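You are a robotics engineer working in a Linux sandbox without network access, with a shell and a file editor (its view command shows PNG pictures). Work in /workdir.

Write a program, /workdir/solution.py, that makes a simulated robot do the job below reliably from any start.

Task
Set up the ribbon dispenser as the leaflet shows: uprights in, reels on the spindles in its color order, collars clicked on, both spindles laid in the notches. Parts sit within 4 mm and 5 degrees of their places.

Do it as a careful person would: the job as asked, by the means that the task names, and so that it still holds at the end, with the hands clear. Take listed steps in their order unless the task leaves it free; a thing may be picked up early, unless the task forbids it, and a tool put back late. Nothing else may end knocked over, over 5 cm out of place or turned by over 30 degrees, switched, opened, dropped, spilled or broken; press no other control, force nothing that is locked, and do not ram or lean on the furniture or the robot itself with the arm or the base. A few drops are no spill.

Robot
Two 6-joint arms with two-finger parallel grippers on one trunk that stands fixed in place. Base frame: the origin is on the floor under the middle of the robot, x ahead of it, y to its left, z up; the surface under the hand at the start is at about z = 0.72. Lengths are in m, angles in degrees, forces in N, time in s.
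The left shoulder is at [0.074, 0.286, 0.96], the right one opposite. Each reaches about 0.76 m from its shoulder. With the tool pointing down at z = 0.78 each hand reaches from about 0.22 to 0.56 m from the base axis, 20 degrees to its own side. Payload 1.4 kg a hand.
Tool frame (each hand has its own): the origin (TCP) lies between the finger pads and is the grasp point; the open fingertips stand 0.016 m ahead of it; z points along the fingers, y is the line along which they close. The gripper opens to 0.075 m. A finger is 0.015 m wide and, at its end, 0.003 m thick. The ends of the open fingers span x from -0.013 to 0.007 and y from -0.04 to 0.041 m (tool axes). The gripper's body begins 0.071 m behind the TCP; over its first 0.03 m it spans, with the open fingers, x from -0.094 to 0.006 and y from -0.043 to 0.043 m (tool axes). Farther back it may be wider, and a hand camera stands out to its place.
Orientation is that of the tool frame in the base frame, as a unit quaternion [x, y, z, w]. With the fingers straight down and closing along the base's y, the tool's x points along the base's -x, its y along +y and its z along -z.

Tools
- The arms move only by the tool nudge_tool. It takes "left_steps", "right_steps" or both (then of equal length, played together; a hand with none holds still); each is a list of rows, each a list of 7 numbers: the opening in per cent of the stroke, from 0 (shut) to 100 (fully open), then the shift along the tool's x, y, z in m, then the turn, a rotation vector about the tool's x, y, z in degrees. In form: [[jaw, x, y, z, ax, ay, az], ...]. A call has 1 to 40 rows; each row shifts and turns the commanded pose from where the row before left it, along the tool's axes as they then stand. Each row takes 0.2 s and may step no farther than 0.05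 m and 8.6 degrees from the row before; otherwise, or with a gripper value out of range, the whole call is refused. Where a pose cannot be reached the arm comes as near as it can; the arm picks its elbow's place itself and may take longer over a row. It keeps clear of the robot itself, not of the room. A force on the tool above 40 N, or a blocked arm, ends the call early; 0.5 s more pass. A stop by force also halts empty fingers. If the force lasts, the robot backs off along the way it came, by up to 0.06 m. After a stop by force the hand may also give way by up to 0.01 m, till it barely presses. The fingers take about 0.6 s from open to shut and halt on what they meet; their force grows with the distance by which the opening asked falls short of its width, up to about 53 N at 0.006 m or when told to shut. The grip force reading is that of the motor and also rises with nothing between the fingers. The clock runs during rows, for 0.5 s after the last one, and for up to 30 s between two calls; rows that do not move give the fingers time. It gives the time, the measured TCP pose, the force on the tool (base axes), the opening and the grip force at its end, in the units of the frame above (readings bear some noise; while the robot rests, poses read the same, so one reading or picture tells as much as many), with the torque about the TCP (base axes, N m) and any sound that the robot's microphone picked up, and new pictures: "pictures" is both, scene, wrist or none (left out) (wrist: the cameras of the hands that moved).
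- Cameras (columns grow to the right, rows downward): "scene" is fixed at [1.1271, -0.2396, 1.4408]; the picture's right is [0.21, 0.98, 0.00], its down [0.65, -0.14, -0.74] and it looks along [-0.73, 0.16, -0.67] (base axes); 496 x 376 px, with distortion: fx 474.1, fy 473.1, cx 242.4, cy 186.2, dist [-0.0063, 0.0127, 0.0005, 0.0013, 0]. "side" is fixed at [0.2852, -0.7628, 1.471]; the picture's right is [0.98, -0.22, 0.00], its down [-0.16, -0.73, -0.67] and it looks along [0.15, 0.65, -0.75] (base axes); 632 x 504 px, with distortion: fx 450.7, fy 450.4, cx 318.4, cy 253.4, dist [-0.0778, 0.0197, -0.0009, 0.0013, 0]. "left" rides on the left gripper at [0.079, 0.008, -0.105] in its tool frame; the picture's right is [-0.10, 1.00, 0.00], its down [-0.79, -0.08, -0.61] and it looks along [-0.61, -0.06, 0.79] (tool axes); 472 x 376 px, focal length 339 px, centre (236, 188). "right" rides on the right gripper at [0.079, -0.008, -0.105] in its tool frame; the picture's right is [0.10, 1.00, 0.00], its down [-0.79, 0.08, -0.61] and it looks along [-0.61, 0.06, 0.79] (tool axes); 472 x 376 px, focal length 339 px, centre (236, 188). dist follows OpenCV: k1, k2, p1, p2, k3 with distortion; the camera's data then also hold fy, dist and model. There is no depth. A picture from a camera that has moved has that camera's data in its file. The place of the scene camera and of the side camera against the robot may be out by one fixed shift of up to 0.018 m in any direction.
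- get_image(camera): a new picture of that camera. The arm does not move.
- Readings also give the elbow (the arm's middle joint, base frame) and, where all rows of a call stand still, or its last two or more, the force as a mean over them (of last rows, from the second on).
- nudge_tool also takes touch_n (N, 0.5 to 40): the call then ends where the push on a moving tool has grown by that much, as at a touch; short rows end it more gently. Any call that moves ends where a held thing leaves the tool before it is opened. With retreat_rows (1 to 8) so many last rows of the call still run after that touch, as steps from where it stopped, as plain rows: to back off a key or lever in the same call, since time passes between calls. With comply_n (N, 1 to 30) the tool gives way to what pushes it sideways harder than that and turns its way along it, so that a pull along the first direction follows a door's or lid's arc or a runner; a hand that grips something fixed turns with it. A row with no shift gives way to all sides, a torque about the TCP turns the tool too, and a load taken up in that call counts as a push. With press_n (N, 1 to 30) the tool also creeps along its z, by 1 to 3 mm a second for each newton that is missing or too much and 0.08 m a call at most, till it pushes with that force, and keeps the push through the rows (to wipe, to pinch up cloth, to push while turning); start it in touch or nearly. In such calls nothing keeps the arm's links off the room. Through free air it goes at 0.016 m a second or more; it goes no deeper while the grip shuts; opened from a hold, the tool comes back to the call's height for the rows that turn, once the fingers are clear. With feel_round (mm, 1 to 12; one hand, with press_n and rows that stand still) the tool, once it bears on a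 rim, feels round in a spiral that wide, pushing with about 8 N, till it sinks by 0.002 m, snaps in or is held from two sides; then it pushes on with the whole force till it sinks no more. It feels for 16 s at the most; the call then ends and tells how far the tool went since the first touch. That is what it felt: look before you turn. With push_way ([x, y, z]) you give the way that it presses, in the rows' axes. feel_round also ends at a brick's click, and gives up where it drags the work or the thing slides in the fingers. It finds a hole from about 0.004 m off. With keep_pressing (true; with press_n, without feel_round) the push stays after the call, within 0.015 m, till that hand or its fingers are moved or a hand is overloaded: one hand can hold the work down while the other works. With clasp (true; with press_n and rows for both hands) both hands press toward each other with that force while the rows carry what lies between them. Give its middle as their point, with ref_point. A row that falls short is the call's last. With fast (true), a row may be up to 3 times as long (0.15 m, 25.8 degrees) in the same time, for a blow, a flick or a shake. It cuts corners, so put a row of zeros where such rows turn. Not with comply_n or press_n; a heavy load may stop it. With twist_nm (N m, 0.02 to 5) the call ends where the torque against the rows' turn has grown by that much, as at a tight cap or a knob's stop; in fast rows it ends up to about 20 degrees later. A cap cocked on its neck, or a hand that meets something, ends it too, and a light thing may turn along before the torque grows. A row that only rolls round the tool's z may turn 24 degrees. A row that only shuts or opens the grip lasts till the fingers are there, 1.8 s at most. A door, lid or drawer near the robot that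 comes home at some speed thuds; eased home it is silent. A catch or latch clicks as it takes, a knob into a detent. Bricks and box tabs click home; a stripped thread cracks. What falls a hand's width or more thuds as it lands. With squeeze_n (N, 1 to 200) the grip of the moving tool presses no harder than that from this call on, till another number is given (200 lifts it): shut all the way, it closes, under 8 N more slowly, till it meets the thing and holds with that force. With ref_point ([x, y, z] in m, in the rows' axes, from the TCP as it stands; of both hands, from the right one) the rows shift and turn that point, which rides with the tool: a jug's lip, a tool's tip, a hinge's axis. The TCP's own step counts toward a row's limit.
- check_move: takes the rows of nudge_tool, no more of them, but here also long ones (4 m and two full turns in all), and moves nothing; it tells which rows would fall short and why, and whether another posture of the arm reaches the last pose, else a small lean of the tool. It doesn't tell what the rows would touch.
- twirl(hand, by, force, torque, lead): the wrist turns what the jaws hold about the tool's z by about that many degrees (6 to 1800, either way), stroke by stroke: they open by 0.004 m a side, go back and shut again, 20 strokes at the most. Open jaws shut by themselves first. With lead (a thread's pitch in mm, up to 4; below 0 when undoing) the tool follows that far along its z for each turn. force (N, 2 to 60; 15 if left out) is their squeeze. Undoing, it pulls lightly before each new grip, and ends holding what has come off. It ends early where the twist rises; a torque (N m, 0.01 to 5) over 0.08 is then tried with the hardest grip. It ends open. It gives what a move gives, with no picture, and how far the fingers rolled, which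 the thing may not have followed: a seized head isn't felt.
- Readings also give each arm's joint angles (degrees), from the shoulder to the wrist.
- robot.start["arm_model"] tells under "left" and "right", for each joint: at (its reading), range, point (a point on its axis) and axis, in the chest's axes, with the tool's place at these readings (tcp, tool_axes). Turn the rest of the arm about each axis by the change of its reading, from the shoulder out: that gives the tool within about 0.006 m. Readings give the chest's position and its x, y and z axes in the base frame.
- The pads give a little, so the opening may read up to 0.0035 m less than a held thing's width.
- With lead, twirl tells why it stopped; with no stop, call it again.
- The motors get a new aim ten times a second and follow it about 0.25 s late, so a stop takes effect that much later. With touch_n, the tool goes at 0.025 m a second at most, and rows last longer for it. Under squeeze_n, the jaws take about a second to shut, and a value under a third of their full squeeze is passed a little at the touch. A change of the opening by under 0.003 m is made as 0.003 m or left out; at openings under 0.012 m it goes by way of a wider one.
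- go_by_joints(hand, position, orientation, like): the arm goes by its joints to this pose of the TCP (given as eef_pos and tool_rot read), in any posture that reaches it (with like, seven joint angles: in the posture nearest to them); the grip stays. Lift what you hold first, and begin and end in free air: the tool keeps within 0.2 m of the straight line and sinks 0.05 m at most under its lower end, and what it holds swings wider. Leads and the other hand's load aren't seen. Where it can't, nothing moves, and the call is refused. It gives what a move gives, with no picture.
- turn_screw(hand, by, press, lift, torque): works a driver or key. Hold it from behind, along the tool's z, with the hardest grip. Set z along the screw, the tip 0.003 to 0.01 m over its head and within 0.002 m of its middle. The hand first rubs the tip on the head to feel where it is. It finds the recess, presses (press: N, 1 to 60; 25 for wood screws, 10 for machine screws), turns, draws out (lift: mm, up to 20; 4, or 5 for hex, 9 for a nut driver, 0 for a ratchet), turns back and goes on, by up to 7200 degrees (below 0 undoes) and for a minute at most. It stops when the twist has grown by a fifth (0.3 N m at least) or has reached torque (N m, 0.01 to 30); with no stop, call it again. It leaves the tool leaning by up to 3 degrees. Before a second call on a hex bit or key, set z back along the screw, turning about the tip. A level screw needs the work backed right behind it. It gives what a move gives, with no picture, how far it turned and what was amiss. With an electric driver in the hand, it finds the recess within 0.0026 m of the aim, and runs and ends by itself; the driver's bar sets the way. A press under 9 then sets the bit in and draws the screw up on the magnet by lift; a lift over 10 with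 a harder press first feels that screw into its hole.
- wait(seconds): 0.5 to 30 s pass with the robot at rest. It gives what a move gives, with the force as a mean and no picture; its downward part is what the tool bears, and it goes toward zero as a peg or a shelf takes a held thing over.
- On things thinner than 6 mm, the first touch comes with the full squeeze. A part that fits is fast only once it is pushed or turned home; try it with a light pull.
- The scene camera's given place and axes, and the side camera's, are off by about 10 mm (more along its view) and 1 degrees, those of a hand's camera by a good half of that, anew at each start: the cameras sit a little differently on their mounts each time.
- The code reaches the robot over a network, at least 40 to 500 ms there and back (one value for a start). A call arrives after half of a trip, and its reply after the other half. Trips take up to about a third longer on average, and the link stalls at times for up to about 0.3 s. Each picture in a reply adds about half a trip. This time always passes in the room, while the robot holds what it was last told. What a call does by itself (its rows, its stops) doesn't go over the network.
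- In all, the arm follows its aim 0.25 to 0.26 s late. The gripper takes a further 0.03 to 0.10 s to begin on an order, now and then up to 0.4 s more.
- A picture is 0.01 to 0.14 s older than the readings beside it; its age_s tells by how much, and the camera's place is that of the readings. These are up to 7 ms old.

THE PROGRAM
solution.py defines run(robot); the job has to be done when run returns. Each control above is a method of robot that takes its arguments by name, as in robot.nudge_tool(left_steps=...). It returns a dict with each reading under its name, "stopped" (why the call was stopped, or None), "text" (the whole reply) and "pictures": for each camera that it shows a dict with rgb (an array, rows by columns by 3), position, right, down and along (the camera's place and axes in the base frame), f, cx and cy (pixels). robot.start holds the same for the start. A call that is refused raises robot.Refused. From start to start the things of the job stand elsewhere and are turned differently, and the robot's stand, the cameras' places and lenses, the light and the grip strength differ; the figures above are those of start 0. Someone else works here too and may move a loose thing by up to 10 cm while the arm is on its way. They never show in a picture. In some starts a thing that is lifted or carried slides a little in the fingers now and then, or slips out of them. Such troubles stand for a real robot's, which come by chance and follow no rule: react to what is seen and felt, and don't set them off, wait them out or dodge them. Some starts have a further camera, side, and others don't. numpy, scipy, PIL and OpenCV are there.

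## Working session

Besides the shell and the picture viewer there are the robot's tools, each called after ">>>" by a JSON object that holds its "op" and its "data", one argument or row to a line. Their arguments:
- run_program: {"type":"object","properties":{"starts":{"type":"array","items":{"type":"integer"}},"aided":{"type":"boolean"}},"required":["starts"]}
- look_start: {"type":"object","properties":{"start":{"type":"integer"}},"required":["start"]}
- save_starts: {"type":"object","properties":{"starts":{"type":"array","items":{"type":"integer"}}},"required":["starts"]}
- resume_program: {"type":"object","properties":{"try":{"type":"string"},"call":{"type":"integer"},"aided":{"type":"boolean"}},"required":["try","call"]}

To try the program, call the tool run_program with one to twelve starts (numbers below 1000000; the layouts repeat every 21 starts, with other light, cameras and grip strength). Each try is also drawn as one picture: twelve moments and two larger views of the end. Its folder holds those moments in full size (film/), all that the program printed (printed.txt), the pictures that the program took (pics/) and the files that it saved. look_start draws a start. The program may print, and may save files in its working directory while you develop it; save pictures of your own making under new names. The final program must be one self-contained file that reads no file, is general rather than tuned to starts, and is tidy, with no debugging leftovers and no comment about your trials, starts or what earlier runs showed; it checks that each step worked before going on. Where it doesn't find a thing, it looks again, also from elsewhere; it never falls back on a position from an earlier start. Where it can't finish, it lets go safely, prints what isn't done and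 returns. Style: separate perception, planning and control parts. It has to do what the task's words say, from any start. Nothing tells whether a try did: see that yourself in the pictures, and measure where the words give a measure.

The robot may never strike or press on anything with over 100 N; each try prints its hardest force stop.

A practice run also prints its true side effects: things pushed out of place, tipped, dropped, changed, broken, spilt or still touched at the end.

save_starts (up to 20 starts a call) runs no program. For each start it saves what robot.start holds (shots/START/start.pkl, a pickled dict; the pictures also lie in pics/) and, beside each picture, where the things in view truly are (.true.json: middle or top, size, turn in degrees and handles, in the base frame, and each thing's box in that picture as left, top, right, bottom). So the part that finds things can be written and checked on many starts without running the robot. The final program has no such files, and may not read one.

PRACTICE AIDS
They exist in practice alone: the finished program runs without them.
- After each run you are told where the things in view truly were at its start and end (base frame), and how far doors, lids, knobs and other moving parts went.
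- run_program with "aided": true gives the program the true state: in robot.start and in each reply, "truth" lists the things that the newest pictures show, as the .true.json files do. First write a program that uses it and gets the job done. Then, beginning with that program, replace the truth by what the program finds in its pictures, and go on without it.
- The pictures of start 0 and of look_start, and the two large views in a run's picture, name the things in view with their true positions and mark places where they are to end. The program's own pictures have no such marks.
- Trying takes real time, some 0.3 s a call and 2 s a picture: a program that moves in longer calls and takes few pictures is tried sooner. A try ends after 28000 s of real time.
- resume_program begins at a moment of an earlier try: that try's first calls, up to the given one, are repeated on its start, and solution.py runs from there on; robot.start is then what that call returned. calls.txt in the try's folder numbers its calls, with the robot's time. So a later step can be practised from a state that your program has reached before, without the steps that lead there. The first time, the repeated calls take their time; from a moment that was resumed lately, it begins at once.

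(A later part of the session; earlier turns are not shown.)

```bash
cd /workdir && cat src/d_world.py src/e_find.py
```

```text
# ======================================================================================================================
# Perception: what is known of the room
# ======================================================================================================================

class Room:
    """The space that is taken by the robot's trunk and by whatever stands on the table and is not of the kit. Till it
    has been seen to be free, all space over the table counts as taken up to the height TALLEST."""

    CELL, TALLEST, TABLE_EDGE = 0.01, 0.29, 0.24
    CORNER = np.array([-0.1, -0.85, TABLE])
    CELLS = (115, 171, 50)

    def __init__(self):
        self.points = self.CORNER + self.CELL * np.stack(np.indices(self.CELLS, np.float32), axis=-1)
        self.bare = np.zeros(self.CELLS[:2], bool)
        self.set_heights(np.full(self.CELLS[:2], self.TALLEST))

    def set_heights(self, heights):
        self.heights = heights * (self.points[:, :, 0, 0] > self.TABLE_EDGE)
        taken = self.points[..., 2] - TABLE < self.heights[..., None]
        depth = np.where(taken, 0.5 - ndimage.distance_transform_edt(taken), ndimage.distance_transform_edt(~taken) - 0.5)
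        self.distances = depth * self.CELL
        for low, high in TRUNK:
            outside = np.maximum(np.maximum(low - self.points, self.points - high), 0)
            self.distances = np.minimum(self.distances, norm(outside))

    def distance(self, points):
        cells = np.moveaxis((points - self.CORNER) / self.CELL, -1, 0)
        return ndimage.map_coordinates(self.distances, cells, order=1, mode="nearest")


class World:
    """The arms, the cameras and the parts, kept up to date from readings and pictures."""

    # The share of a part's edges that has to be found for it to count as seen.
    LEAST_SHARE = {"reel": 0.62, "base": 0.62, "stand": 0.6, "upright": 0.5, "collar": 0.55, "spindle": 0.55}

    def __init__(self, start):
        self.estimate = Estimate()
        self.arms = [Arm(hand, start, self.estimate) for hand in HANDS]
        self.fixed_cameras = {name: Placed(self.estimate, given_pose(picture), spread(12, 1.2))
                              for name, picture in start["pictures"].items() if name not in HANDS}
        self.things = []
        self.room = Room()

    def add(self, name, shape, pose, sigmas):
        self.things.append(Thing(self.estimate, name, shape, pose, sigmas))
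        return self.things[-1]

    def all(self, kind):
        return [thing for thing in self.things if thing.shape.kind == kind]

    def other(self, arm):
        return self.arms[arm is self.arms[0]]

    def read(self, reply):
        """Take in a reply's readings; returns its pictures as views."""
        if "left_eef_pos" in reply:
            for arm in self.arms:
                arm.read(reply)
        cameras = {**self.fixed_cameras, **dict(zip(HANDS, self.arms))}
        return [View(picture, cameras[name], self.arms) for name, picture in (reply.get("pictures") or {}).items()]

    def screens(self, eye, point, radius, but=()):
        """The solids of the parts that may stand between an eye and a ball."""
        sight, solids = point - eye, [np.zeros((0, 14, 4))]
        for thing in self.things:
            way = thing.middle() - eye
            along = np.clip(way @ sight / (sight @ sight), 0, 1)
            if thing not in but and norm(way - along * sight) < thing.shape.radius + along * radius:
                solids.append(thing.solids())
        return np.concatenate(solids)

    def fit(self, view, thing, slack=0.0):
        """Fit a part to a view, near where it is expected; slack is a covariance by which it may have moved."""
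        pose, camera = thing.pose(), view.pose()
        jacobian = adjoint(inverse(pose)) @ (thing.jacobian() - view.jacobian())
        screens = self.screens(camera[:3, 3], thing.middle(), thing.shape.radius, [thing]) @ camera
        cov = jacobian @ self.estimate.cov @ jacobian.T + slack
        return EdgeFit(view, thing.shape, inverse(camera) @ pose, cov, screens), jacobian

    def take_fit(self, reel, fit):
        """Update from a fit of a reel that was made without regard to where the reel was expected."""
        step, noise = fit.measurement()
        residual = twist_between(inverse(fit.view.pose()) @ reel.pose(), fit.prior @ from_twist(step))
        jacobian = adjoint(inverse(reel.pose())) @ (reel.jacobian() - fit.view.jacobian())
        noise = noise + np.diag(spread(1, [1, 1, 90]) ** 2)
        if residual @ np.linalg.solve(jacobian @ self.estimate.cov @ jacobian.T + noise, residual) < 6 ** 2:
            self.estimate.update(jacobian, residual, noise)

    def recall(self, view):
        """Get ready to work on an earlier view, in which its arm had another drift."""
        if view.stance:
            view.camera.fade_drift(0.2)

    def track(self, view, thing, slacks=()):
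        """Update a part from a view. True if it shows there, False if it should but does not, None if it can't."""
        middle = transform(inverse(view.pose()), thing.middle())
        if angle_between(middle, Z) - np.arcsin(min(1.0, thing.shape.radius / norm(middle))) > 42 * DEG:
            return None
        fit, jacobian = self.fit(view, thing)
        if fit.amount < 22:
            return None
        least, moved = self.LEAST_SHARE[thing.shape.kind], 0.0
        for slack in slacks:
            expected = fit.surprise() < 4
            if fit.share < 0.85 or not expected:
                wider, _ = self.fit(view, thing, slack)
                if wider.amount >= 22 and wider.share > fit.share + (0.1 if expected else -0.02):
                    fit, moved = wider, slack
        if fit.share < least or fit.surprise() > 6:
            return False
        thing.loosen(moved)
        self.estimate.update(jacobian, *fit.measurement())
        return True

    def around(self, *things):
        """The given parts, those that they rest on and those that rest on them."""
        return [other for other in self.things
                if any(other.rests_on(thing) or thing.rests_on(other) for thing in things if thing)]

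    def shake(self, spindle):
        """Reels sit loosely on a spindle: after a move they lie anew on it, and it in the one that a hand holds."""
        reels = [reel for reel in self.all("reel") if reel.parent is spindle]
        for reel in reels:
            reel.place(shift(reel.local[2, 3] * Z), spread([2, 2, 1], 0.7), spindle)
        if reels and spindle.parent in self.arms:
            spindle.loosen(slack_about(spindle, spindle.parent.pose(), 2, 1.5))

    def slacks(self, thing):
        """The ways in which a part may have moved unseen, from the lesser to the greater."""
        if thing.parent in self.arms:
            return [slack_about(thing, thing.parent.pose(), [mm, 0.2, mm], [0.5, 1.5 * mm, 0.5]) for mm in (1.5, 5)]
        if thing.parent:
            return [np.diag(np.square(size * thing.sigmas)) for size in (1, 3)]
        return [table_slack(thing, 3, 2), table_slack(thing, 12, 8)]

    def watch(self, view, *subjects):
        """Update the world from a view: first from the parts that serve as landmarks, then from the subjects, what they
        rest on and what rests on them. Tells whether the last subject showed, or something on it. A hand's camera sees
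        a flat or thin part that it holds edge on, and so can't tell how it lies."""
        eye, watched, sightings = view.pose()[:3, 3], self.around(*subjects), set()
        for thing in sorted(self.things, key=lambda thing: norm(thing.middle() - eye)):
            if thing.shape.kind in ("reel", "base", "stand") and thing.parent is None and thing not in watched:
                self.track(view, thing, [table_slack(thing, 3, 2)])
        for thing in sorted(watched, key=lambda thing: sum(thing.rests_on(other) for other in watched + self.arms)):
            if not (thing.parent is view.camera and thing.shape in (UPRIGHT, SPINDLE)):
                seen = self.track(view, thing, self.slacks(thing))
                sightings |= {seen} if subjects and thing.rests_on(subjects[-1]) else set()
        return max(sightings - {None}, default=None)


def slack_about(thing, frame, mm, degrees):
    """The covariance, in a part's frame, of a motion that is given in another frame."""
    lever = adjoint(inverse(thing.pose()) @ frame)
    return lever @ np.diag(spread(mm, degrees) ** 2) @ lever.T


def table_slack(thing, mm, degrees):
    """The covariance of a part that may have slid on the table."""
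    return slack_about(thing, shift(thing.middle()), [mm, mm, 0], [0, 0, degrees])


# ======================================================================================================================
# Perception: finding parts whose places are not known
# ======================================================================================================================

GRID_CELL = 2 * MM
GRID = np.dstack(np.meshgrid(np.arange(0.12, 0.92, GRID_CELL), np.arange(-0.64, 0.64, GRID_CELL), TABLE, indexing="ij"))


def peaks(scores, count, spacing, least):
    """The cells of the grid with the highest scores, some way apart."""
    scores = scores.astype(np.float32)
    for _ in range(count):
        row, column = np.unravel_index(scores.argmax(), scores.shape)
        if scores[row, column] < least:
            return
        cv2.circle(scores, (int(column), int(row)), int(spacing / GRID_CELL), -1, -1)
        yield row, column


def label_colour(view, pose):
    """The name of the colour on the top of a reel with this pose in a camera's frame; None if it is not a known one."""
    colours = []
    for radii in ((0.017, 0.021), ((REEL_BORE + LABEL_INNER) / 2, (LABEL_OUTER + REEL_RADIUS) / 2)):
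        points = np.concatenate([round_edge(radius, REEL_HEIGHT)[:, :3] for radius in radii])
        pixels = view.project(transform(pose, points[None]))
        if view.shows(pixels).mean() < 0.4:
            return None
        colours.append(np.median(sample(view.rgb, pixels)[view.shows(pixels)], axis=0) + 1)
    distances = {name: norm(colours[0] / colours[1] - tint) for name, tint in LABEL_TINTS.items()}
    name = min(distances, key=distances.get)
    return name if distances[name] < 0.35 else None


def spot_reels(view):
    """The reels that lie flat in a view, even if its camera is placed only roughly: pairs of colour and fit."""
    camera, pixels = view.pose(), view.pixels(GRID + REEL_HEIGHT * Z)
    paleness = np.log(sample(view.rgb.min(axis=2), pixels) + np.float32(20))
    inside = cv2.blur(view.shows(pixels).astype(np.float32), (25, 25)) > 0.8
    radii = np.hypot(*np.indices((35, 35)) - 17) * GRID_CELL
    rings = np.digitize(radii, [REEL_BORE, LABEL_INNER, LABEL_OUTER, REEL_RADIUS])
    scores = [cv2.matchTemplate(paleness, cv2.GaussianBlur(np.float32([0, 1, label, 1, 0.1])[rings], (0, 0), 0.7),
                                cv2.TM_CCOEFF_NORMED) for label in (0, 1)]
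    found = []
    for cell in peaks(np.pad(np.maximum(*scores), 17) * inside, 14, 0.045, 0.45):
        pose, cov = inverse(camera) @ shift(GRID[cell]), np.diag(spread(2, 3) ** 2)
        cov[:3, :3] += 0.04 ** 2 * np.outer(*[camera[:3, 3] - GRID[cell]] * 2)
        white = label_colour(view, pose) == "white"
        fit = EdgeFit(view, WHITE_REEL if white else REEL, pose, cov)
        colour = label_colour(view, fit.pose)
        if colour and fit.share > 0.72 and white == (colour == "white"):
            found.append((colour, fit))
    return found


class Overview:
    """Some well-placed views, laid over each other as if seen from above. What shows known parts is left out."""

    def __init__(self, world, views):
        self.world, self.views, self.likeness = world, views, []
        for view in views:
            logs = np.log(cv2.GaussianBlur(view.rgb.astype(np.float32), (0, 0), 0.8) + 6)
            tones = np.dstack([logs.mean(axis=2), -np.diff(logs)])
            tones -= self.table_tone(view, tones)
            odds = {kind: np.exp(-0.5 * np.sum(((tones - np.float32(mean)) / np.float32(sigmas)) ** 2, axis=2))
                    for kind, (mean, sigmas) in TONES.items()}
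            self.likeness.append({kind: odds[kind] / (odds[kind] + odds["table"] * (kind != "table") + 0.02)
                                  for kind in odds})

    @staticmethod
    def table_tone(view, tones):
        """The commonest warm tone where the table is."""
        pixels = view.pixels(GRID[50:-50:4, ::4])
        seen = sample(tones, pixels)[view.shows(pixels)]
        seen = np.r_[seen[(seen[:, 1] + seen[:, 2] > 0.12) & (seen[:, 1] + seen[:, 2] < 0.62)], [[4.6, 0.15, 0.2]]]
        tone = np.median(seen, axis=0)
        for _ in range(3):
            distances = norm((seen - tone) / TONES["table"][1])
            tone = np.median(seen[distances <= np.median(distances)], axis=0)
        return tone

    def explained(self, view):
        """The pixels of a view that show known parts."""
        mask = np.zeros(view.rgb.shape[:2], np.uint8)
        for thing in self.world.things:
            points = transform(inverse(view.pose()) @ thing.pose(), thing.shape.fixed_edges[:, :3])
            if angle_between(points, Z).max() < 70 * DEG:
                cv2.fillConvexPoly(mask, cv2.convexHull(view.project(points).round().astype(np.int32)), 1)
        return cv2.dilate(mask, np.ones((3, 3)))

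    def map_of(self, kind, height):
        """How much each cell of a level plane looks like a kind of part, from 0 to 1."""
        total, weight = np.zeros(GRID.shape[:2], np.float32), 0.1
        for view, likeness in zip(self.views, self.likeness):
            pixels, sights = view.pixels(GRID + height * Z), view.pose()[:3, 3] - GRID
            weights = (sights[..., 2] / norm(sights)) ** 3 * view.shows(pixels) * (1 - sample(self.explained(view), pixels))
            total += weights * sample(likeness[kind], pixels)
            weight += weights
        return np.float32(total / weight)

    def candidates(self, shape, rest, height, yaws):
        """Poses where the outline, at some height, of a part that rests in the given way best matches its tone."""
        reach = int(shape.radius / GRID_CELL) + 7
        cells = np.dstack([*(np.indices((2 * reach + 1,) * 2) - reach) * GRID_CELL, np.ones((2 * reach + 1,) * 2 + (2,))])
        outline = np.any([np.einsum("xyk,sfk->xysf", cells * [1, 1, level, 1], shape.solids @ inverse(rest))
                          .max(axis=3).min(axis=2) < 0 for level in height + np.arange(-4, 5, 2) * MM], axis=0)
        inward, outward = ndimage.distance_transform_edt(outline), ndimage.distance_transform_edt(~outline)
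        rim, surround = outline & (inward <= 7), (outward > 1) & (outward <= 5)
        template = np.float32(rim / rim.sum() - surround / surround.sum())
        likeness = self.map_of(shape.kind, height)
        scores = np.array([cv2.filter2D(likeness, -1, cv2.warpAffine(
            template, cv2.getRotationMatrix2D((reach, reach), yaw / DEG, 1), template.shape)) for yaw in yaws])
        return [shift(GRID[cell]) @ turn(Z, yaws[scores[:, cell[0], cell[1]].argmax()]) @ rest
                for cell in peaks(scores.max(axis=0), 5, 0.02, 0.15)]

    def evidence(self, thing):
        """The share of a part's edges that the nearest views show where it is supposed to be."""
        found = amount = 0.0
        for view in sorted(self.views, key=lambda view: norm(view.pose()[:3, 3] - thing.middle())):
            if amount < 3 * len(thing.shape.skin) + 250 and view.shows(view.pixels(thing.middle()[None, None])).all():
                fit, _ = self.world.fit(view, thing)
                found, amount = found + fit.share * fit.amount, amount + fit.amount
        return found / (amount + 5)

    def choose(self, thing, placings):
        """Put a part where there is most evidence for it, out of placings (pose, uncertainty, parent), if there is
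        enough."""
        shares = []
        for placing in placings:
            thing.place(*placing)
            shares.append(self.evidence(thing))
            if shares[-1] > 0.85:
                break
        DEBUG(thing, placings, shares)
        if max(shares, default=0) < World.LEAST_SHARE[thing.shape.kind]:
            return False
        thing.place(*placings[np.argmax(shares)])
        self.world.things.append(thing)
        for view in self.views:
            self.world.recall(view)
            self.world.track(view, thing)
        return True

    def find(self, thing):
        """Look for a part in each of the ways in which it may rest."""
        if thing.shape is SPINDLE:
            stands = [stand for stand in self.world.all("stand") if len(self.world.around(stand)) == 1]
            if self.choose(thing, [(IN_STAND, spread(0.3, 0.15), stand) for stand in stands]):
                return True
        return any(self.choose(thing, [(pose, sigmas, None) for pose in self.candidates(thing.shape, rest, height, yaws)])
                   for rest, height, yaws, sigmas in RESTS[thing.shape.kind])

    def carve(self):
        """Free the room of all space through which the bare table or a known part was seen."""
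        room = self.world.room
        cells = room.points[:, :, :round(room.TALLEST / room.CELL)]
        flat, free, blocked = cells.reshape(len(cells), -1, 3), 0, 0
        for view, likeness in zip(self.views, self.likeness):
            known = cv2.dilate(self.explained(view), np.ones((9, 9)))
            wood = cv2.GaussianBlur(likeness["table"], (0, 0), 1.5) > 0.5
            patches, _ = ndimage.label(ndimage.binary_opening((wood | known) & view.open, np.ones((5, 5))))
            large = np.bincount(patches.ravel()) > 0.04 * patches.size
            through = cv2.morphologyEx(np.uint8(large[patches] & (patches > 0)), cv2.MORPH_CLOSE, np.ones((7, 7)))
            pixels = view.pixels(flat)
            shown, passed = view.shows(pixels), sample(through, pixels, cv2.INTER_NEAREST) > 0
            free, blocked = free + (shown & passed), blocked + (shown & ~passed)
        taken = (6 * free <= blocked).reshape(cells.shape[:3])
        heights = np.max(taken * (np.arange(taken.shape[2]) + 1), axis=2) * room.CELL
        room.bare = ~ndimage.binary_opening(heights > 0, np.ones((4, 4)))
        room.set_heights(np.where(ndimage.binary_erosion(room.bare, iterations=2), 0, heights))


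def locate_reels(world, views, colours):
    """Put the reels of these colours where most views agree that they lie, and correct the cameras by them."""
    sightings = [sighting for view in views for sighting in spot_reels(view)]
    accepted = []
    for colour in colours:
        fits = [fit for name, fit in sightings if name == colour]
        if fits:
            places = np.array([(fit.view.pose() @ fit.prior)[:3, 3] for fit in fits])
            agree = cdist(places, places) < 0.06
            group = agree[(agree @ [fit.share ** 4 * fit.amount for fit in fits]).argmax()]
            reel = world.add(colour, WHITE_REEL if colour == "white" else REEL, shift(places[group].mean(axis=0)),
                             spread([25, 25, 0.1], 0.1))
            accepted += [(reel, fit) for fit, agrees in zip(fits, group) if agrees]
    for view in views:
        world.recall(view)
        for reel, fit in accepted:
            if fit.view is view:
                world.take_fit(reel, fit)
```

```bash
cd /workdir && cat src/f_plan.py src/g_control.py
```

```text
# ======================================================================================================================
# Planning
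# ======================================================================================================================

TRAVEL_ROOM = 0.02
GRASP_GAP = 8.5 * MM
GOOD_ENOUGH = -0.6
PARKED = np.array([-12, -12, 88, 72, 90, 0]) * DEG
# Postures from which the two hand cameras together see all of the table that the arms reach.
SURVEY = np.array([[-45, -20, 115, 80, 50, 70], [-10, 5, 85, 80, 70, 90], [30, 25, 60, 75, 50, 100],
                   [65, 5, 80, 80, 130, -35], [40, 35, 50, 50, 120, -100], [40, -35, 130, 65, 135, -100],
                   [-20, -10, 95, 70, 95, -100]]) * DEG
# About how far the hand moves for a radian of each joint.
JOINT_LEVERS = np.array([0.4, 0.4, 0.35, 0.22, 0.17, 0.09])


class Clearance:
    """Tells how much room an arm has in given postures; alone, neither its load nor the other arm counts."""

    def __init__(self, world, arm, opening, ignored=(), alone=False):
        self.model, self.room = arm.model, world.room
        balls = arm.model.balls(opening)
        on_tool, fingers = balls[:, 0] == 6, (balls[:, 0] == 6) & (balls[:, 3] > -0.03)
        balls[:, 4] += np.where(on_tool, np.where(fingers, 0, 2 * MM), 8 * MM)
        held = [thing for thing in world.things if thing.rests_on(arm)]
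        for thing in () if alone else held:
            skin = transform(inverse(arm.pose()) @ thing.pose(), thing.shape.skin[::1 + len(held) // 4])
            balls = np.r_[balls, np.c_[np.full(len(skin), 6), skin, np.full(len(skin), 2 * MM)]]
        self.balls = balls
        self.own_pairs = (balls[:, 0] == 6) & ((balls[:, 4] > 0.02) | (np.arange(len(balls)) % 12 == 0)), balls[:, 0] <= 2
        self.table_bonus = np.where(np.pad(fingers, (0, len(balls) - len(fingers))), 4 * MM, 0)
        self.bodies = [(thing.middle(), thing.shape.radius, thing.solids()) for thing in world.things
                       if thing not in held and thing not in ignored]
        other = world.other(arm)
        other_balls = other.model.balls(other.stance.opening)
        other_balls = np.r_[other_balls[other_balls[:, 4] > 0.02], other_balls[other_balls[:, 4] <= 0.02][::3]]
        other_frames, _ = other.true_frames(PARKED if alone else other.stance.posture, 0.0)
        self.other = place_balls(other_frames, other_balls), other_balls[:, 4] + 0.012

    def __call__(self, postures):
        parts = [self.measure(postures[first:first + 200]) for first in range(0, len(postures), 200)]
        return np.concatenate(parts + [np.zeros(0)])

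    def measure(self, postures):
        centres, radii = place_balls(self.model.frames(postures), self.balls), self.balls[:, 4]
        distances = np.minimum(self.room.distance(centres), centres[..., 2] - TABLE + self.table_bonus)
        reach = radii + TRAVEL_ROOM + 5 * MM
        for middle, radius, solids in self.bodies:
            near = cdist(centres.reshape(-1, 3), [middle]).reshape(distances.shape) < radius + reach
            beyond = centres[near] @ solids[..., :3].reshape(-1, 3).T + solids[..., 3].ravel()
            distances[near] = np.minimum(distances[near], beyond.reshape(-1, *solids.shape[:2]).max(2).min(1))
        other, other_radii = self.other
        near = np.all((centres > other.min(axis=0) - 0.13) & (centres < other.max(axis=0) + 0.13), axis=-1)
        distances[near] = np.minimum(distances[near], (cdist(centres[near], other) - other_radii).min(axis=1))
        tool, links = self.own_pairs
        own = norm(centres[:, tool][:, :, None] - centres[:, links][:, None]).min(axis=(1, 2)) - 0.06
        return np.minimum(np.minimum((distances - radii)[:, self.balls[:, 0] >= 2].min(axis=1), own), TRAVEL_ROOM + 5 * MM)


class Goal:
    """Where a part is to go: a pose on a parent or in the room.

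    The part's point `lead` meets the parent when it is `entry` above its place, where it has to be within `tolerance`;
    it has found its way in when it has sunk by `started`. It is then pressed home with `forces`, one after the other,
    and keeps the given `play`. To let go, the fingers open by `gap` a side. The grasp is best if pitched by `pitch`.
    """

    def __init__(self, parent, local, entry=0.01, lead=0 * Z, tolerance=0.8 * MM, started=4.5 * MM, forces=(0,),
                 play=spread(0.2, 0.2), gap=GRASP_GAP, pitch=None):
        self.parent, self.local, self.entry, self.lead, self.tolerance = parent, local, entry, lead, tolerance
        self.started, self.forces, self.play, self.gap, self.pitch = started, forces, play, gap, pitch

    def pose(self):
        return self.parent.pose() @ self.local if self.parent else self.local

    def height_of(self, thing):
        return transform(thing.pose(), self.lead)[2] - transform(self.pose(), self.lead)[2]

    def liking(self, grasps):
        pitches = np.arctan2(grasps[:, 0, 2], -grasps[:, 2, 2])[:, None]
        return 0.0 if self.pitch is None else -((pitches - self.pitch) / (60 * DEG)) ** 2


def slot_goal(base, end):
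    local = shift([end * SLOT_OFFSET, 0, BASE_HEIGHT - TENON_HEIGHT]) @ turn(Z, np.pi / 2)
    return Goal(base, local, TENON_HEIGHT, forces=(5, 14), play=spread([0.4, 0.3, 0.4], [0.6, 0.3, 0.3]), pitch=0.0)


def stand_goal(stand):
    return Goal(stand, shift((STAND_HEIGHT - STUB_LENGTH) * Z), STUB_LENGTH, tolerance=1.2 * MM, started=6.5 * MM,
                forces=(3,), play=spread(0.3, 0.15))


def rod_goal(spindle):
    """Where a reel is let go, to slide down the rod."""
    return Goal(spindle, shift((SPINDLE_LENGTH - 0.055) * Z), 0.055, tolerance=2 * MM, started=6.5 * MM, pitch=35 * DEG)


def collar_goal(spindle):
    return Goal(spindle, shift(ROD_END * Z), SPINDLE_LENGTH - ROD_END, tolerance=1 * MM, started=6 * MM,
                forces=(4, 10, 16, 22, 28, 34), play=spread([0.3, 0.3, 1.5], 0.5), pitch=20 * DEG)


def notch_goal(base, row, head_end):
    """A spindle's place in the notches on one side (row) of the base's long axis, with its head at the given end."""
    middle = (STUB_LENGTH + ROD_END + COLLAR_HEIGHT) / 2
    floor = BASE_HEIGHT - TENON_HEIGHT + UPRIGHT_HEIGHT - NOTCH_DEPTH
    local = shift([0, row * NOTCH_OFFSET, floor + PIN_RADIUS]) @ turn(Y, -head_end * np.pi / 2) @ shift(-middle * Z)
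    return Goal(base, local, 0.033, middle * Z, started=9 * MM, forces=(4,), play=spread([0.6, 0.6, 1.2], 0.4),
                gap=4 * MM)


def way_out(tools, distance):
    """Tool poses drawn back from a grasp: along the fingers and upward."""
    return shift(unit(0.6 * Z - tools[..., :3, 2]) * distance) @ tools


def leeway(arm, postures):
    return np.minimum(arm.model.leeway(postures), arm.model.leeway(postures - arm.zero_errors()))


def rate(arm, clearance, stations, strict):
    """How well an arm can take each tool pose of stations[0] and those that go with it; minus infinity if not at all.
    Unless strict, the margins may be used up."""
    least_spare, least_room = (0.0, 1.5 * MM) if strict else (-3.5 * DEG, -2 * MM)
    postures = np.array([arm.model.solve(tools) for tools in stations])
    spare = leeway(arm, postures).min(axis=0)
    room = np.where(spare > least_spare, 1.0, -1.0)
    for station in postures:
        left = room > least_room
        room[left] = np.minimum(room[left], clearance(station[left]))
    twisted = np.sum(((np.nan_to_num(postures[0][..., 4:]) - [np.pi / 2, 0]) / [70 * DEG, 150 * DEG]) ** 2, axis=-1)
    score = -(1 - np.minimum(spare / (18 * DEG), 1)) ** 2 - 2 * (1 - np.minimum(room / (6 * MM), 1)) ** 2 - 0.3 * twisted
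    return np.where(room > least_room, score, -np.inf)


def rate_grasps(world, arm, thing, goal, grasps, strict=True):
    """Scores of holding a part at a goal, to take it from there or to put it there, by grasp and symmetry."""
    tools = goal.pose() @ thing.shape.symmetries @ grasps[:, None]
    load = [other for other in world.things if other.rests_on(thing)]
    clearance = Clearance(world, arm, thing.grip.opening(goal.gap), load, alone=True)
    stations = [tools, way_out(tools, 0.03), way_out(tools, 0.06), shift((goal.entry + 0.02) * Z) @ tools]
    return rate(arm, clearance, stations, strict)


class Move:
    """One carry of a part: by which arm, in which grasp, turned by which symmetry, and to which goal."""

    def __init__(self, score=-np.inf, arm=None, grasp=None, symmetry=None, goal=None):
        self.score, self.arm, self.grasp, self.symmetry, self.goal = score, arm, grasp, symmetry, goal


def best_carry(world, thing, known, goal):
    """The best carry between a goal and the place whose scores (by arm, grasp and symmetry) are known."""
    best = Move()
    for arm, scores in known.items():
        usable = np.flatnonzero(scores.max(axis=1) > best.score)
        if len(usable):
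            ends = rate_grasps(world, arm, thing, goal, thing.grip.grasps[usable]).max(axis=1)
            totals = scores[usable] + ends[:, None]
            grasp, symmetry = np.unravel_index(totals.argmax(), totals.shape)
            if totals.max() > best.score:
                best = Move(totals.max(), arm, thing.grip.grasps[usable[grasp]], thing.shape.symmetries[symmetry], goal)
    return best


def plan_move(world, thing, goal, stopovers):
    """The next carry that brings a part toward a goal: straight there, or to a stopover where it is grasped anew."""
    here, liking = Goal(None, thing.pose(), entry=0.02), goal.liking(thing.grip.grasps)
    starts = {arm: rate_grasps(world, arm, thing, here, thing.grip.grasps) for arm in world.arms}
    best = best_carry(world, thing, {arm: scores + liking for arm, scores in starts.items()}, goal)
    if best.score > GOOD_ENOUGH or not any(np.isfinite(scores).any() for scores in starts.values()):
        return best
    ends = {arm: rate_grasps(world, arm, thing, goal, thing.grip.grasps) + liking for arm in world.arms}
    ceiling = sum(max(scores.max() for scores in side.values()) for side in (starts, ends)) + GOOD_ENOUGH
    for stopover in stopovers:
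        if best.score > ceiling - 0.15:
            break
        first = best_carry(world, thing, starts, stopover)
        if first.score + GOOD_ENOUGH > best.score:
            first.score += best_carry(world, thing, ends, stopover).score + GOOD_ENOUGH
            best = max(best, first, key=lambda move: move.score)
    return best


def lying_pose(thing, point, yaw):
    """The pose of a part that lies on the table with its middle over a point."""
    pose = shift([point[0], point[1], TABLE]) @ turn(Z, yaw)
    if thing.grip is FULL_SPINDLE_GRIP:
        return pose @ shift((REEL_RADIUS - REEL_BORE + ROD_RADIUS) * Z) @ turn(Y, np.pi / 2) @ shift(-SPINDLE.middle)
    if thing.grip is SPINDLE.grip:
        height = HEAD_RADIUS * np.cos(SPINDLE_SLANT) - (SPINDLE.middle[2] - ROD_START) * np.sin(SPINDLE_SLANT)
        return pose @ shift(height * Z) @ turn(Y, np.pi / 2 + SPINDLE_SLANT) @ shift(-SPINDLE.middle)
    return pose


def table_room(world, ignored):
    """For each cell of the table, how far it is from the nearest part and from where the table is not bare."""
    cells = world.room.points[:, :, 0]
    room = ndimage.distance_transform_edt(world.room.bare) * Room.CELL
    for thing in world.things:
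        if not thing.rests_on(ignored):
            solids = thing.solids()
            level = np.dstack([cells[..., :2], np.full(cells.shape[:2], thing.middle()[2]), np.ones(cells.shape[:2])])
            room = np.minimum(room, np.einsum("xyk,sfk->xysf", level, solids).max(axis=3).min(axis=2))
    return room


def free_places(world, thing):
    """Free places on the table where a part can be set down, those that both arms reach well first."""
    cells, room = world.room.points[:, :, 0], table_room(world, thing)
    reaches = np.array([norm(cells[..., :2] - arm.model.root[:2]) for arm in world.arms])
    merit = 3 * np.minimum(room, thing.shape.radius + 0.02) - np.abs(reaches - 0.4).max(axis=0)
    merit[(room < thing.grip.width / 2 + 0.012) | (cells[..., 0] < 0.24)] = -np.inf
    skin = np.concatenate([transform(inverse(thing.pose()) @ part.pose(), part.shape.skin)
                           for part in world.things if part.rests_on(thing)])
    for _ in range(14):
        point = cells[np.unravel_index(merit.argmax(), merit.shape)]
        if not np.isfinite(merit.max()):
            return
        merit[norm(cells - point) < 0.05] = -np.inf
        for yaw in degrees_from(0, 330, 30) if thing.shape is SPINDLE else [0.0]:
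            pose = lying_pose(thing, point, yaw)
            outline = (transform(pose, skin) - Room.CORNER)[:, :2] / Room.CELL
            if ndimage.map_coordinates(room, outline.T, order=1).min() > 0.01:
                yield Goal(None, pose, entry=0.01)


def plan_route(world, arm, goal, opening):
    """Postures by which an arm gets from where it is to a goal posture, touching nothing."""
    model, clearance = arm.model, Clearance(world, arm, opening)
    start = model.solve(arm.pose())
    ends = np.array([start if np.isfinite(start).all() else arm.stance.posture + arm.zero_errors(), goal])
    end_room = clearance(ends) - 1.5 * MM

    def free(postures):
        away = cdist(postures * JOINT_LEVERS, ends * JOINT_LEVERS)
        return clearance(postures) >= np.minimum((end_room + 0.15 * away).min(axis=1), TRAVEL_ROOM)

    def passable(first, second):
        return free(np.linspace(first, second, int(norm((second - first) * JOINT_LEVERS) / 0.01) + 3)[1:-1]).all()

    if passable(*ends):
        return ends
    dice = np.random.default_rng(0)
    raised = np.concatenate([model.solve(shift(height * Z) @ model.tool(ends)) for height in (0.04, 0.09, 0.15, 0.22)]
                            + [model.solve(way_out(model.tool(ends), distance)) for distance in (0.04, 0.1)]
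                            + [ends - np.array([0, angle, 0, 0, 0, 0]) for angle in degrees_from(10, 40, 15)])
    for count, scatter in ((40, 12 * DEG), (150, 28 * DEG)):
        shares = np.clip(dice.random((count, 1)) + 0.25 * dice.standard_normal((count, 6)), 0, 1)
        nodes = ends[0] + shares * (ends[1] - ends[0]) + scatter * dice.standard_normal((count, 6))
        nodes[:, 1] -= dice.random(count) * 35 * DEG
        nodes = np.r_[raised, nodes]
        nodes = nodes[leeway(arm, nodes) > 0]
        nodes = np.r_[ends, nodes[free(nodes)]]
        lengths = cdist(nodes * JOINT_LEVERS, nodes * JOINT_LEVERS) + 0.02
        checked = np.zeros(lengths.shape, bool)
        for _ in range(6 * count):
            previous = dijkstra(lengths, indices=1, return_predecessors=True)[1]
            route = [0]
            while route[-1] not in (1, -9999):
                route.append(previous[route[-1]])
            if route[-1] != 1:
                break
            for a, b in zip(route, route[1:]):
                if not checked[a, b] and not passable(nodes[a], nodes[b]):
                    lengths[a, b] = lengths[b, a] = 0
                    break
                checked[a, b] = checked[b, a] = True
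            else:
                return nodes[route]
    raise Failure(f"the {arm.hand} arm finds no free way")


def plan_look(world, arm, point, distance, elevation, across=0 * Z, subjects=()):
    """A tool pose from which a hand's camera sees a point from about this distance and elevation, and at right angles
    to the direction `across`; None if there is none."""
    dice, count = np.random.default_rng(0), 4000
    bearing = np.arctan2(*(point - arm.model.root)[[1, 0]])
    tools = (turn(Z, bearing) @ turn(Y, dice.uniform(95, 205, count) * DEG) @ turn(X, dice.uniform(-65, 65, count) * DEG)
             @ turn(Z, dice.uniform(-110, 110, count) * DEG))
    ranges = distance * np.exp(dice.uniform(-0.1, 0.9, count))
    sights = tools[:, :3, :3] @ arm.mount[:3, :3] @ unit(np.array([0, -0.27, 1]))
    eyes = point - sights * ranges[:, None]
    tools[:, :3, 3] = eyes - tools[:, :3, :3] @ arm.mount[:3, 3]
    postures = arm.model.solve(tools)
    costs = np.abs(np.log(ranges / distance)) + ((np.arcsin(-sights[:, 2]) - elevation) / (35 * DEG)) ** 2
    costs += 2 * (sights @ across) ** 2 + 0.3 * norm((postures - arm.stance.posture) * JOINT_LEVERS)
    order = np.argsort(np.where(leeway(arm, postures) > 5 * DEG, costs, np.inf))[:300]
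    clearance = Clearance(world, arm, STROKE)
    centres, radii = clearance.other
    for index in order[leeway(arm, postures[order]) > 5 * DEG]:
        line = np.linspace(eyes[index], point - 0.06 * sights[index], 12)
        if (clearance(postures[[index]])[0] > TRAVEL_ROOM and (cdist(line, centres) > radii).all()
                and not hidden(eyes[index], point[None], world.screens(eyes[index], point, 0.0, subjects))[0]):
            return tools[index]
    return None


# ======================================================================================================================
# Control
# ======================================================================================================================

class Stopped(Failure):
    """The robot ended a move early."""


class Hand:
    """Drives one arm and its gripper. Poses are true ones; trim is what the command adds to them against friction."""

    STIFFNESS = np.array([100, 100, 100, 50, 20, 20])

    def __init__(self, robot, world, arm):
        self.robot, self.world, self.arm = robot, world, arm
        self.command, self.opening, self.trim = arm.stance.tool, STROKE, np.eye(4)
        self.heard = ""

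    def hold_still(self):
        """Make the present pose the commanded one, so that the command is known."""
        tool, posture = self.arm.stance.tool, self.arm.stance.posture
        self.world.read(self.robot.go_by_joints(hand=self.arm.hand, position=tool[:3, 3].tolist(),
                                                orientation=Rotation.from_matrix(tool[:3, :3]).as_quat().tolist(),
                                                like=np.insert(posture / DEG, 2, 0).tolist()))
        self.command = tool

    def send(self, poses, look=False, **options):
        """Command one pose a row, as the motors would read it; returns the hand camera's view if it is to look."""
        rows = []
        for pose in poses + poses[-1:] * look:
            step, self.command = twist_between(self.command, pose), pose
            rows.append([100 * self.opening / STROKE] + (step / spread(1 / MM, 1)).tolist())
        for first in range(0, len(rows), 40):
            pictures = "wrist" if look and first + 40 >= len(rows) else "none"
            reply = self.robot.nudge_tool(**{self.arm.hand + "_steps": rows[first:first + 40]}, pictures=pictures, **options)
            views = self.world.read(reply)
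            self.heard += reply["text"] if "click" in reply["text"] else ""
            if reply["stopped"] or "out of reach" in reply["text"]:
                self.command, self.trim = self.arm.stance.tool, np.eye(4)
                raise Stopped(reply["stopped"] or "a pose was out of reach")
        return views[0] if look else None

    def follow(self, path, step, look):
        """Go along a dense path of poses, gently off and on, by at most `step` a row."""
        turned = np.arccos(np.clip((np.sum(path[1:, :3, :3] * path[:-1, :3, :3], axis=(1, 2)) - 1) / 2, -1, 1))
        effort = np.maximum(norm(np.diff(path[:, :3, 3], axis=0)), turned * 0.27) / step
        effort = np.r_[0, np.cumsum(effort + 1e-9)]
        count = np.arange(int(effort[-1]) + (3 if effort[-1] > 1 else 1)) + 1
        speeds = np.minimum(np.minimum(count / 2, count[::-1] / 3), 1)
        poses = []
        for place in np.interp(np.cumsum(speeds) / speeds.sum() * effort[-1], effort, np.arange(len(path))):
            index = min(int(place), len(path) - 2)
            poses.append(path[index] @ from_twist((place - index) * twist_between(path[index], path[index + 1])))
        return self.send(poses, look)

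    def travel(self, tool, opening=None, look=False):
        """Go to a pose by a way that touches nothing."""
        model, opening = self.arm.model, self.opening if opening is None else opening
        route = plan_route(self.world, self.arm, self.posture_for(tool), max(opening, self.arm.stance.opening))
        postures = np.concatenate([np.linspace(a, b, 30) for a, b in zip(route, route[1:])])
        first = np.nan_to_num(model.solve(self.command) - route[0])
        postures += np.linspace(first, self.arm.reading_for(tool) - route[-1], len(postures))
        self.opening, self.trim = opening, np.eye(4)
        return self.follow(np.r_[[self.command], model.tool(postures)], 0.03, look)

    def posture_for(self, tool):
        posture = self.arm.model.solve(tool)
        if leeway(self.arm, posture) < -4 * DEG:
            raise Failure(f"the {self.arm.hand} hand does not reach")
        return posture

    def command_for(self, tool, force=None):
        """The command that holds the tool at a pose while it pushes with a force."""
        self.posture_for(tool @ self.trim)
        posture = self.arm.reading_for(tool @ self.trim, self.arm.stance.slack)
        if force is not None:
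            frames = self.arm.model.frames(posture)
            axes = np.einsum("jab,jb->ja", frames[:6, :3, :3], self.arm.model.axes)
            posture = posture + np.cross(axes, frames[6, :3, 3] - frames[:6, :3, 3]) @ force / self.STIFFNESS
        return self.arm.model.tool(posture)

    def glide(self, tool, step=0.012, look=False, force=None):
        """Go straight to a pose."""
        return self.follow(np.array([self.command, self.command_for(tool, force)]), step, look)

    def learn(self, tool, point):
        """Trim the command by what a point of the tool lacks of its place in a pose; returns how much that was."""
        lever = shift(point)
        error = twist_between(self.arm.pose() @ lever, tool @ lever)
        trim = twist_between(lever, self.trim @ lever) + error * [0.7, 0.7, 0.7, 0.5, 0.5, 0.5]
        self.trim = lever @ from_twist(np.clip(trim, -spread(10, 2), spread(10, 2))) @ inverse(lever)
        return norm(error[:3])

    def settle(self, tool, point=0 * Z, tolerance=1 * MM, tries=4):
        """Go straight to a pose, and correct till a point of the tool is in its place."""
        for _ in range(tries):
            self.glide(tool)
            if self.learn(tool, point) < tolerance:
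                return

    def set_opening(self, opening, squeeze=200, look=False):
        self.opening = opening
        return self.send([self.command] * 2, look, squeeze_n=squeeze)

    def park(self):
        if norm((self.arm.stance.posture - PARKED) * JOINT_LEVERS) > 0.04:
            self.travel(self.arm.model.tool(PARKED))
```

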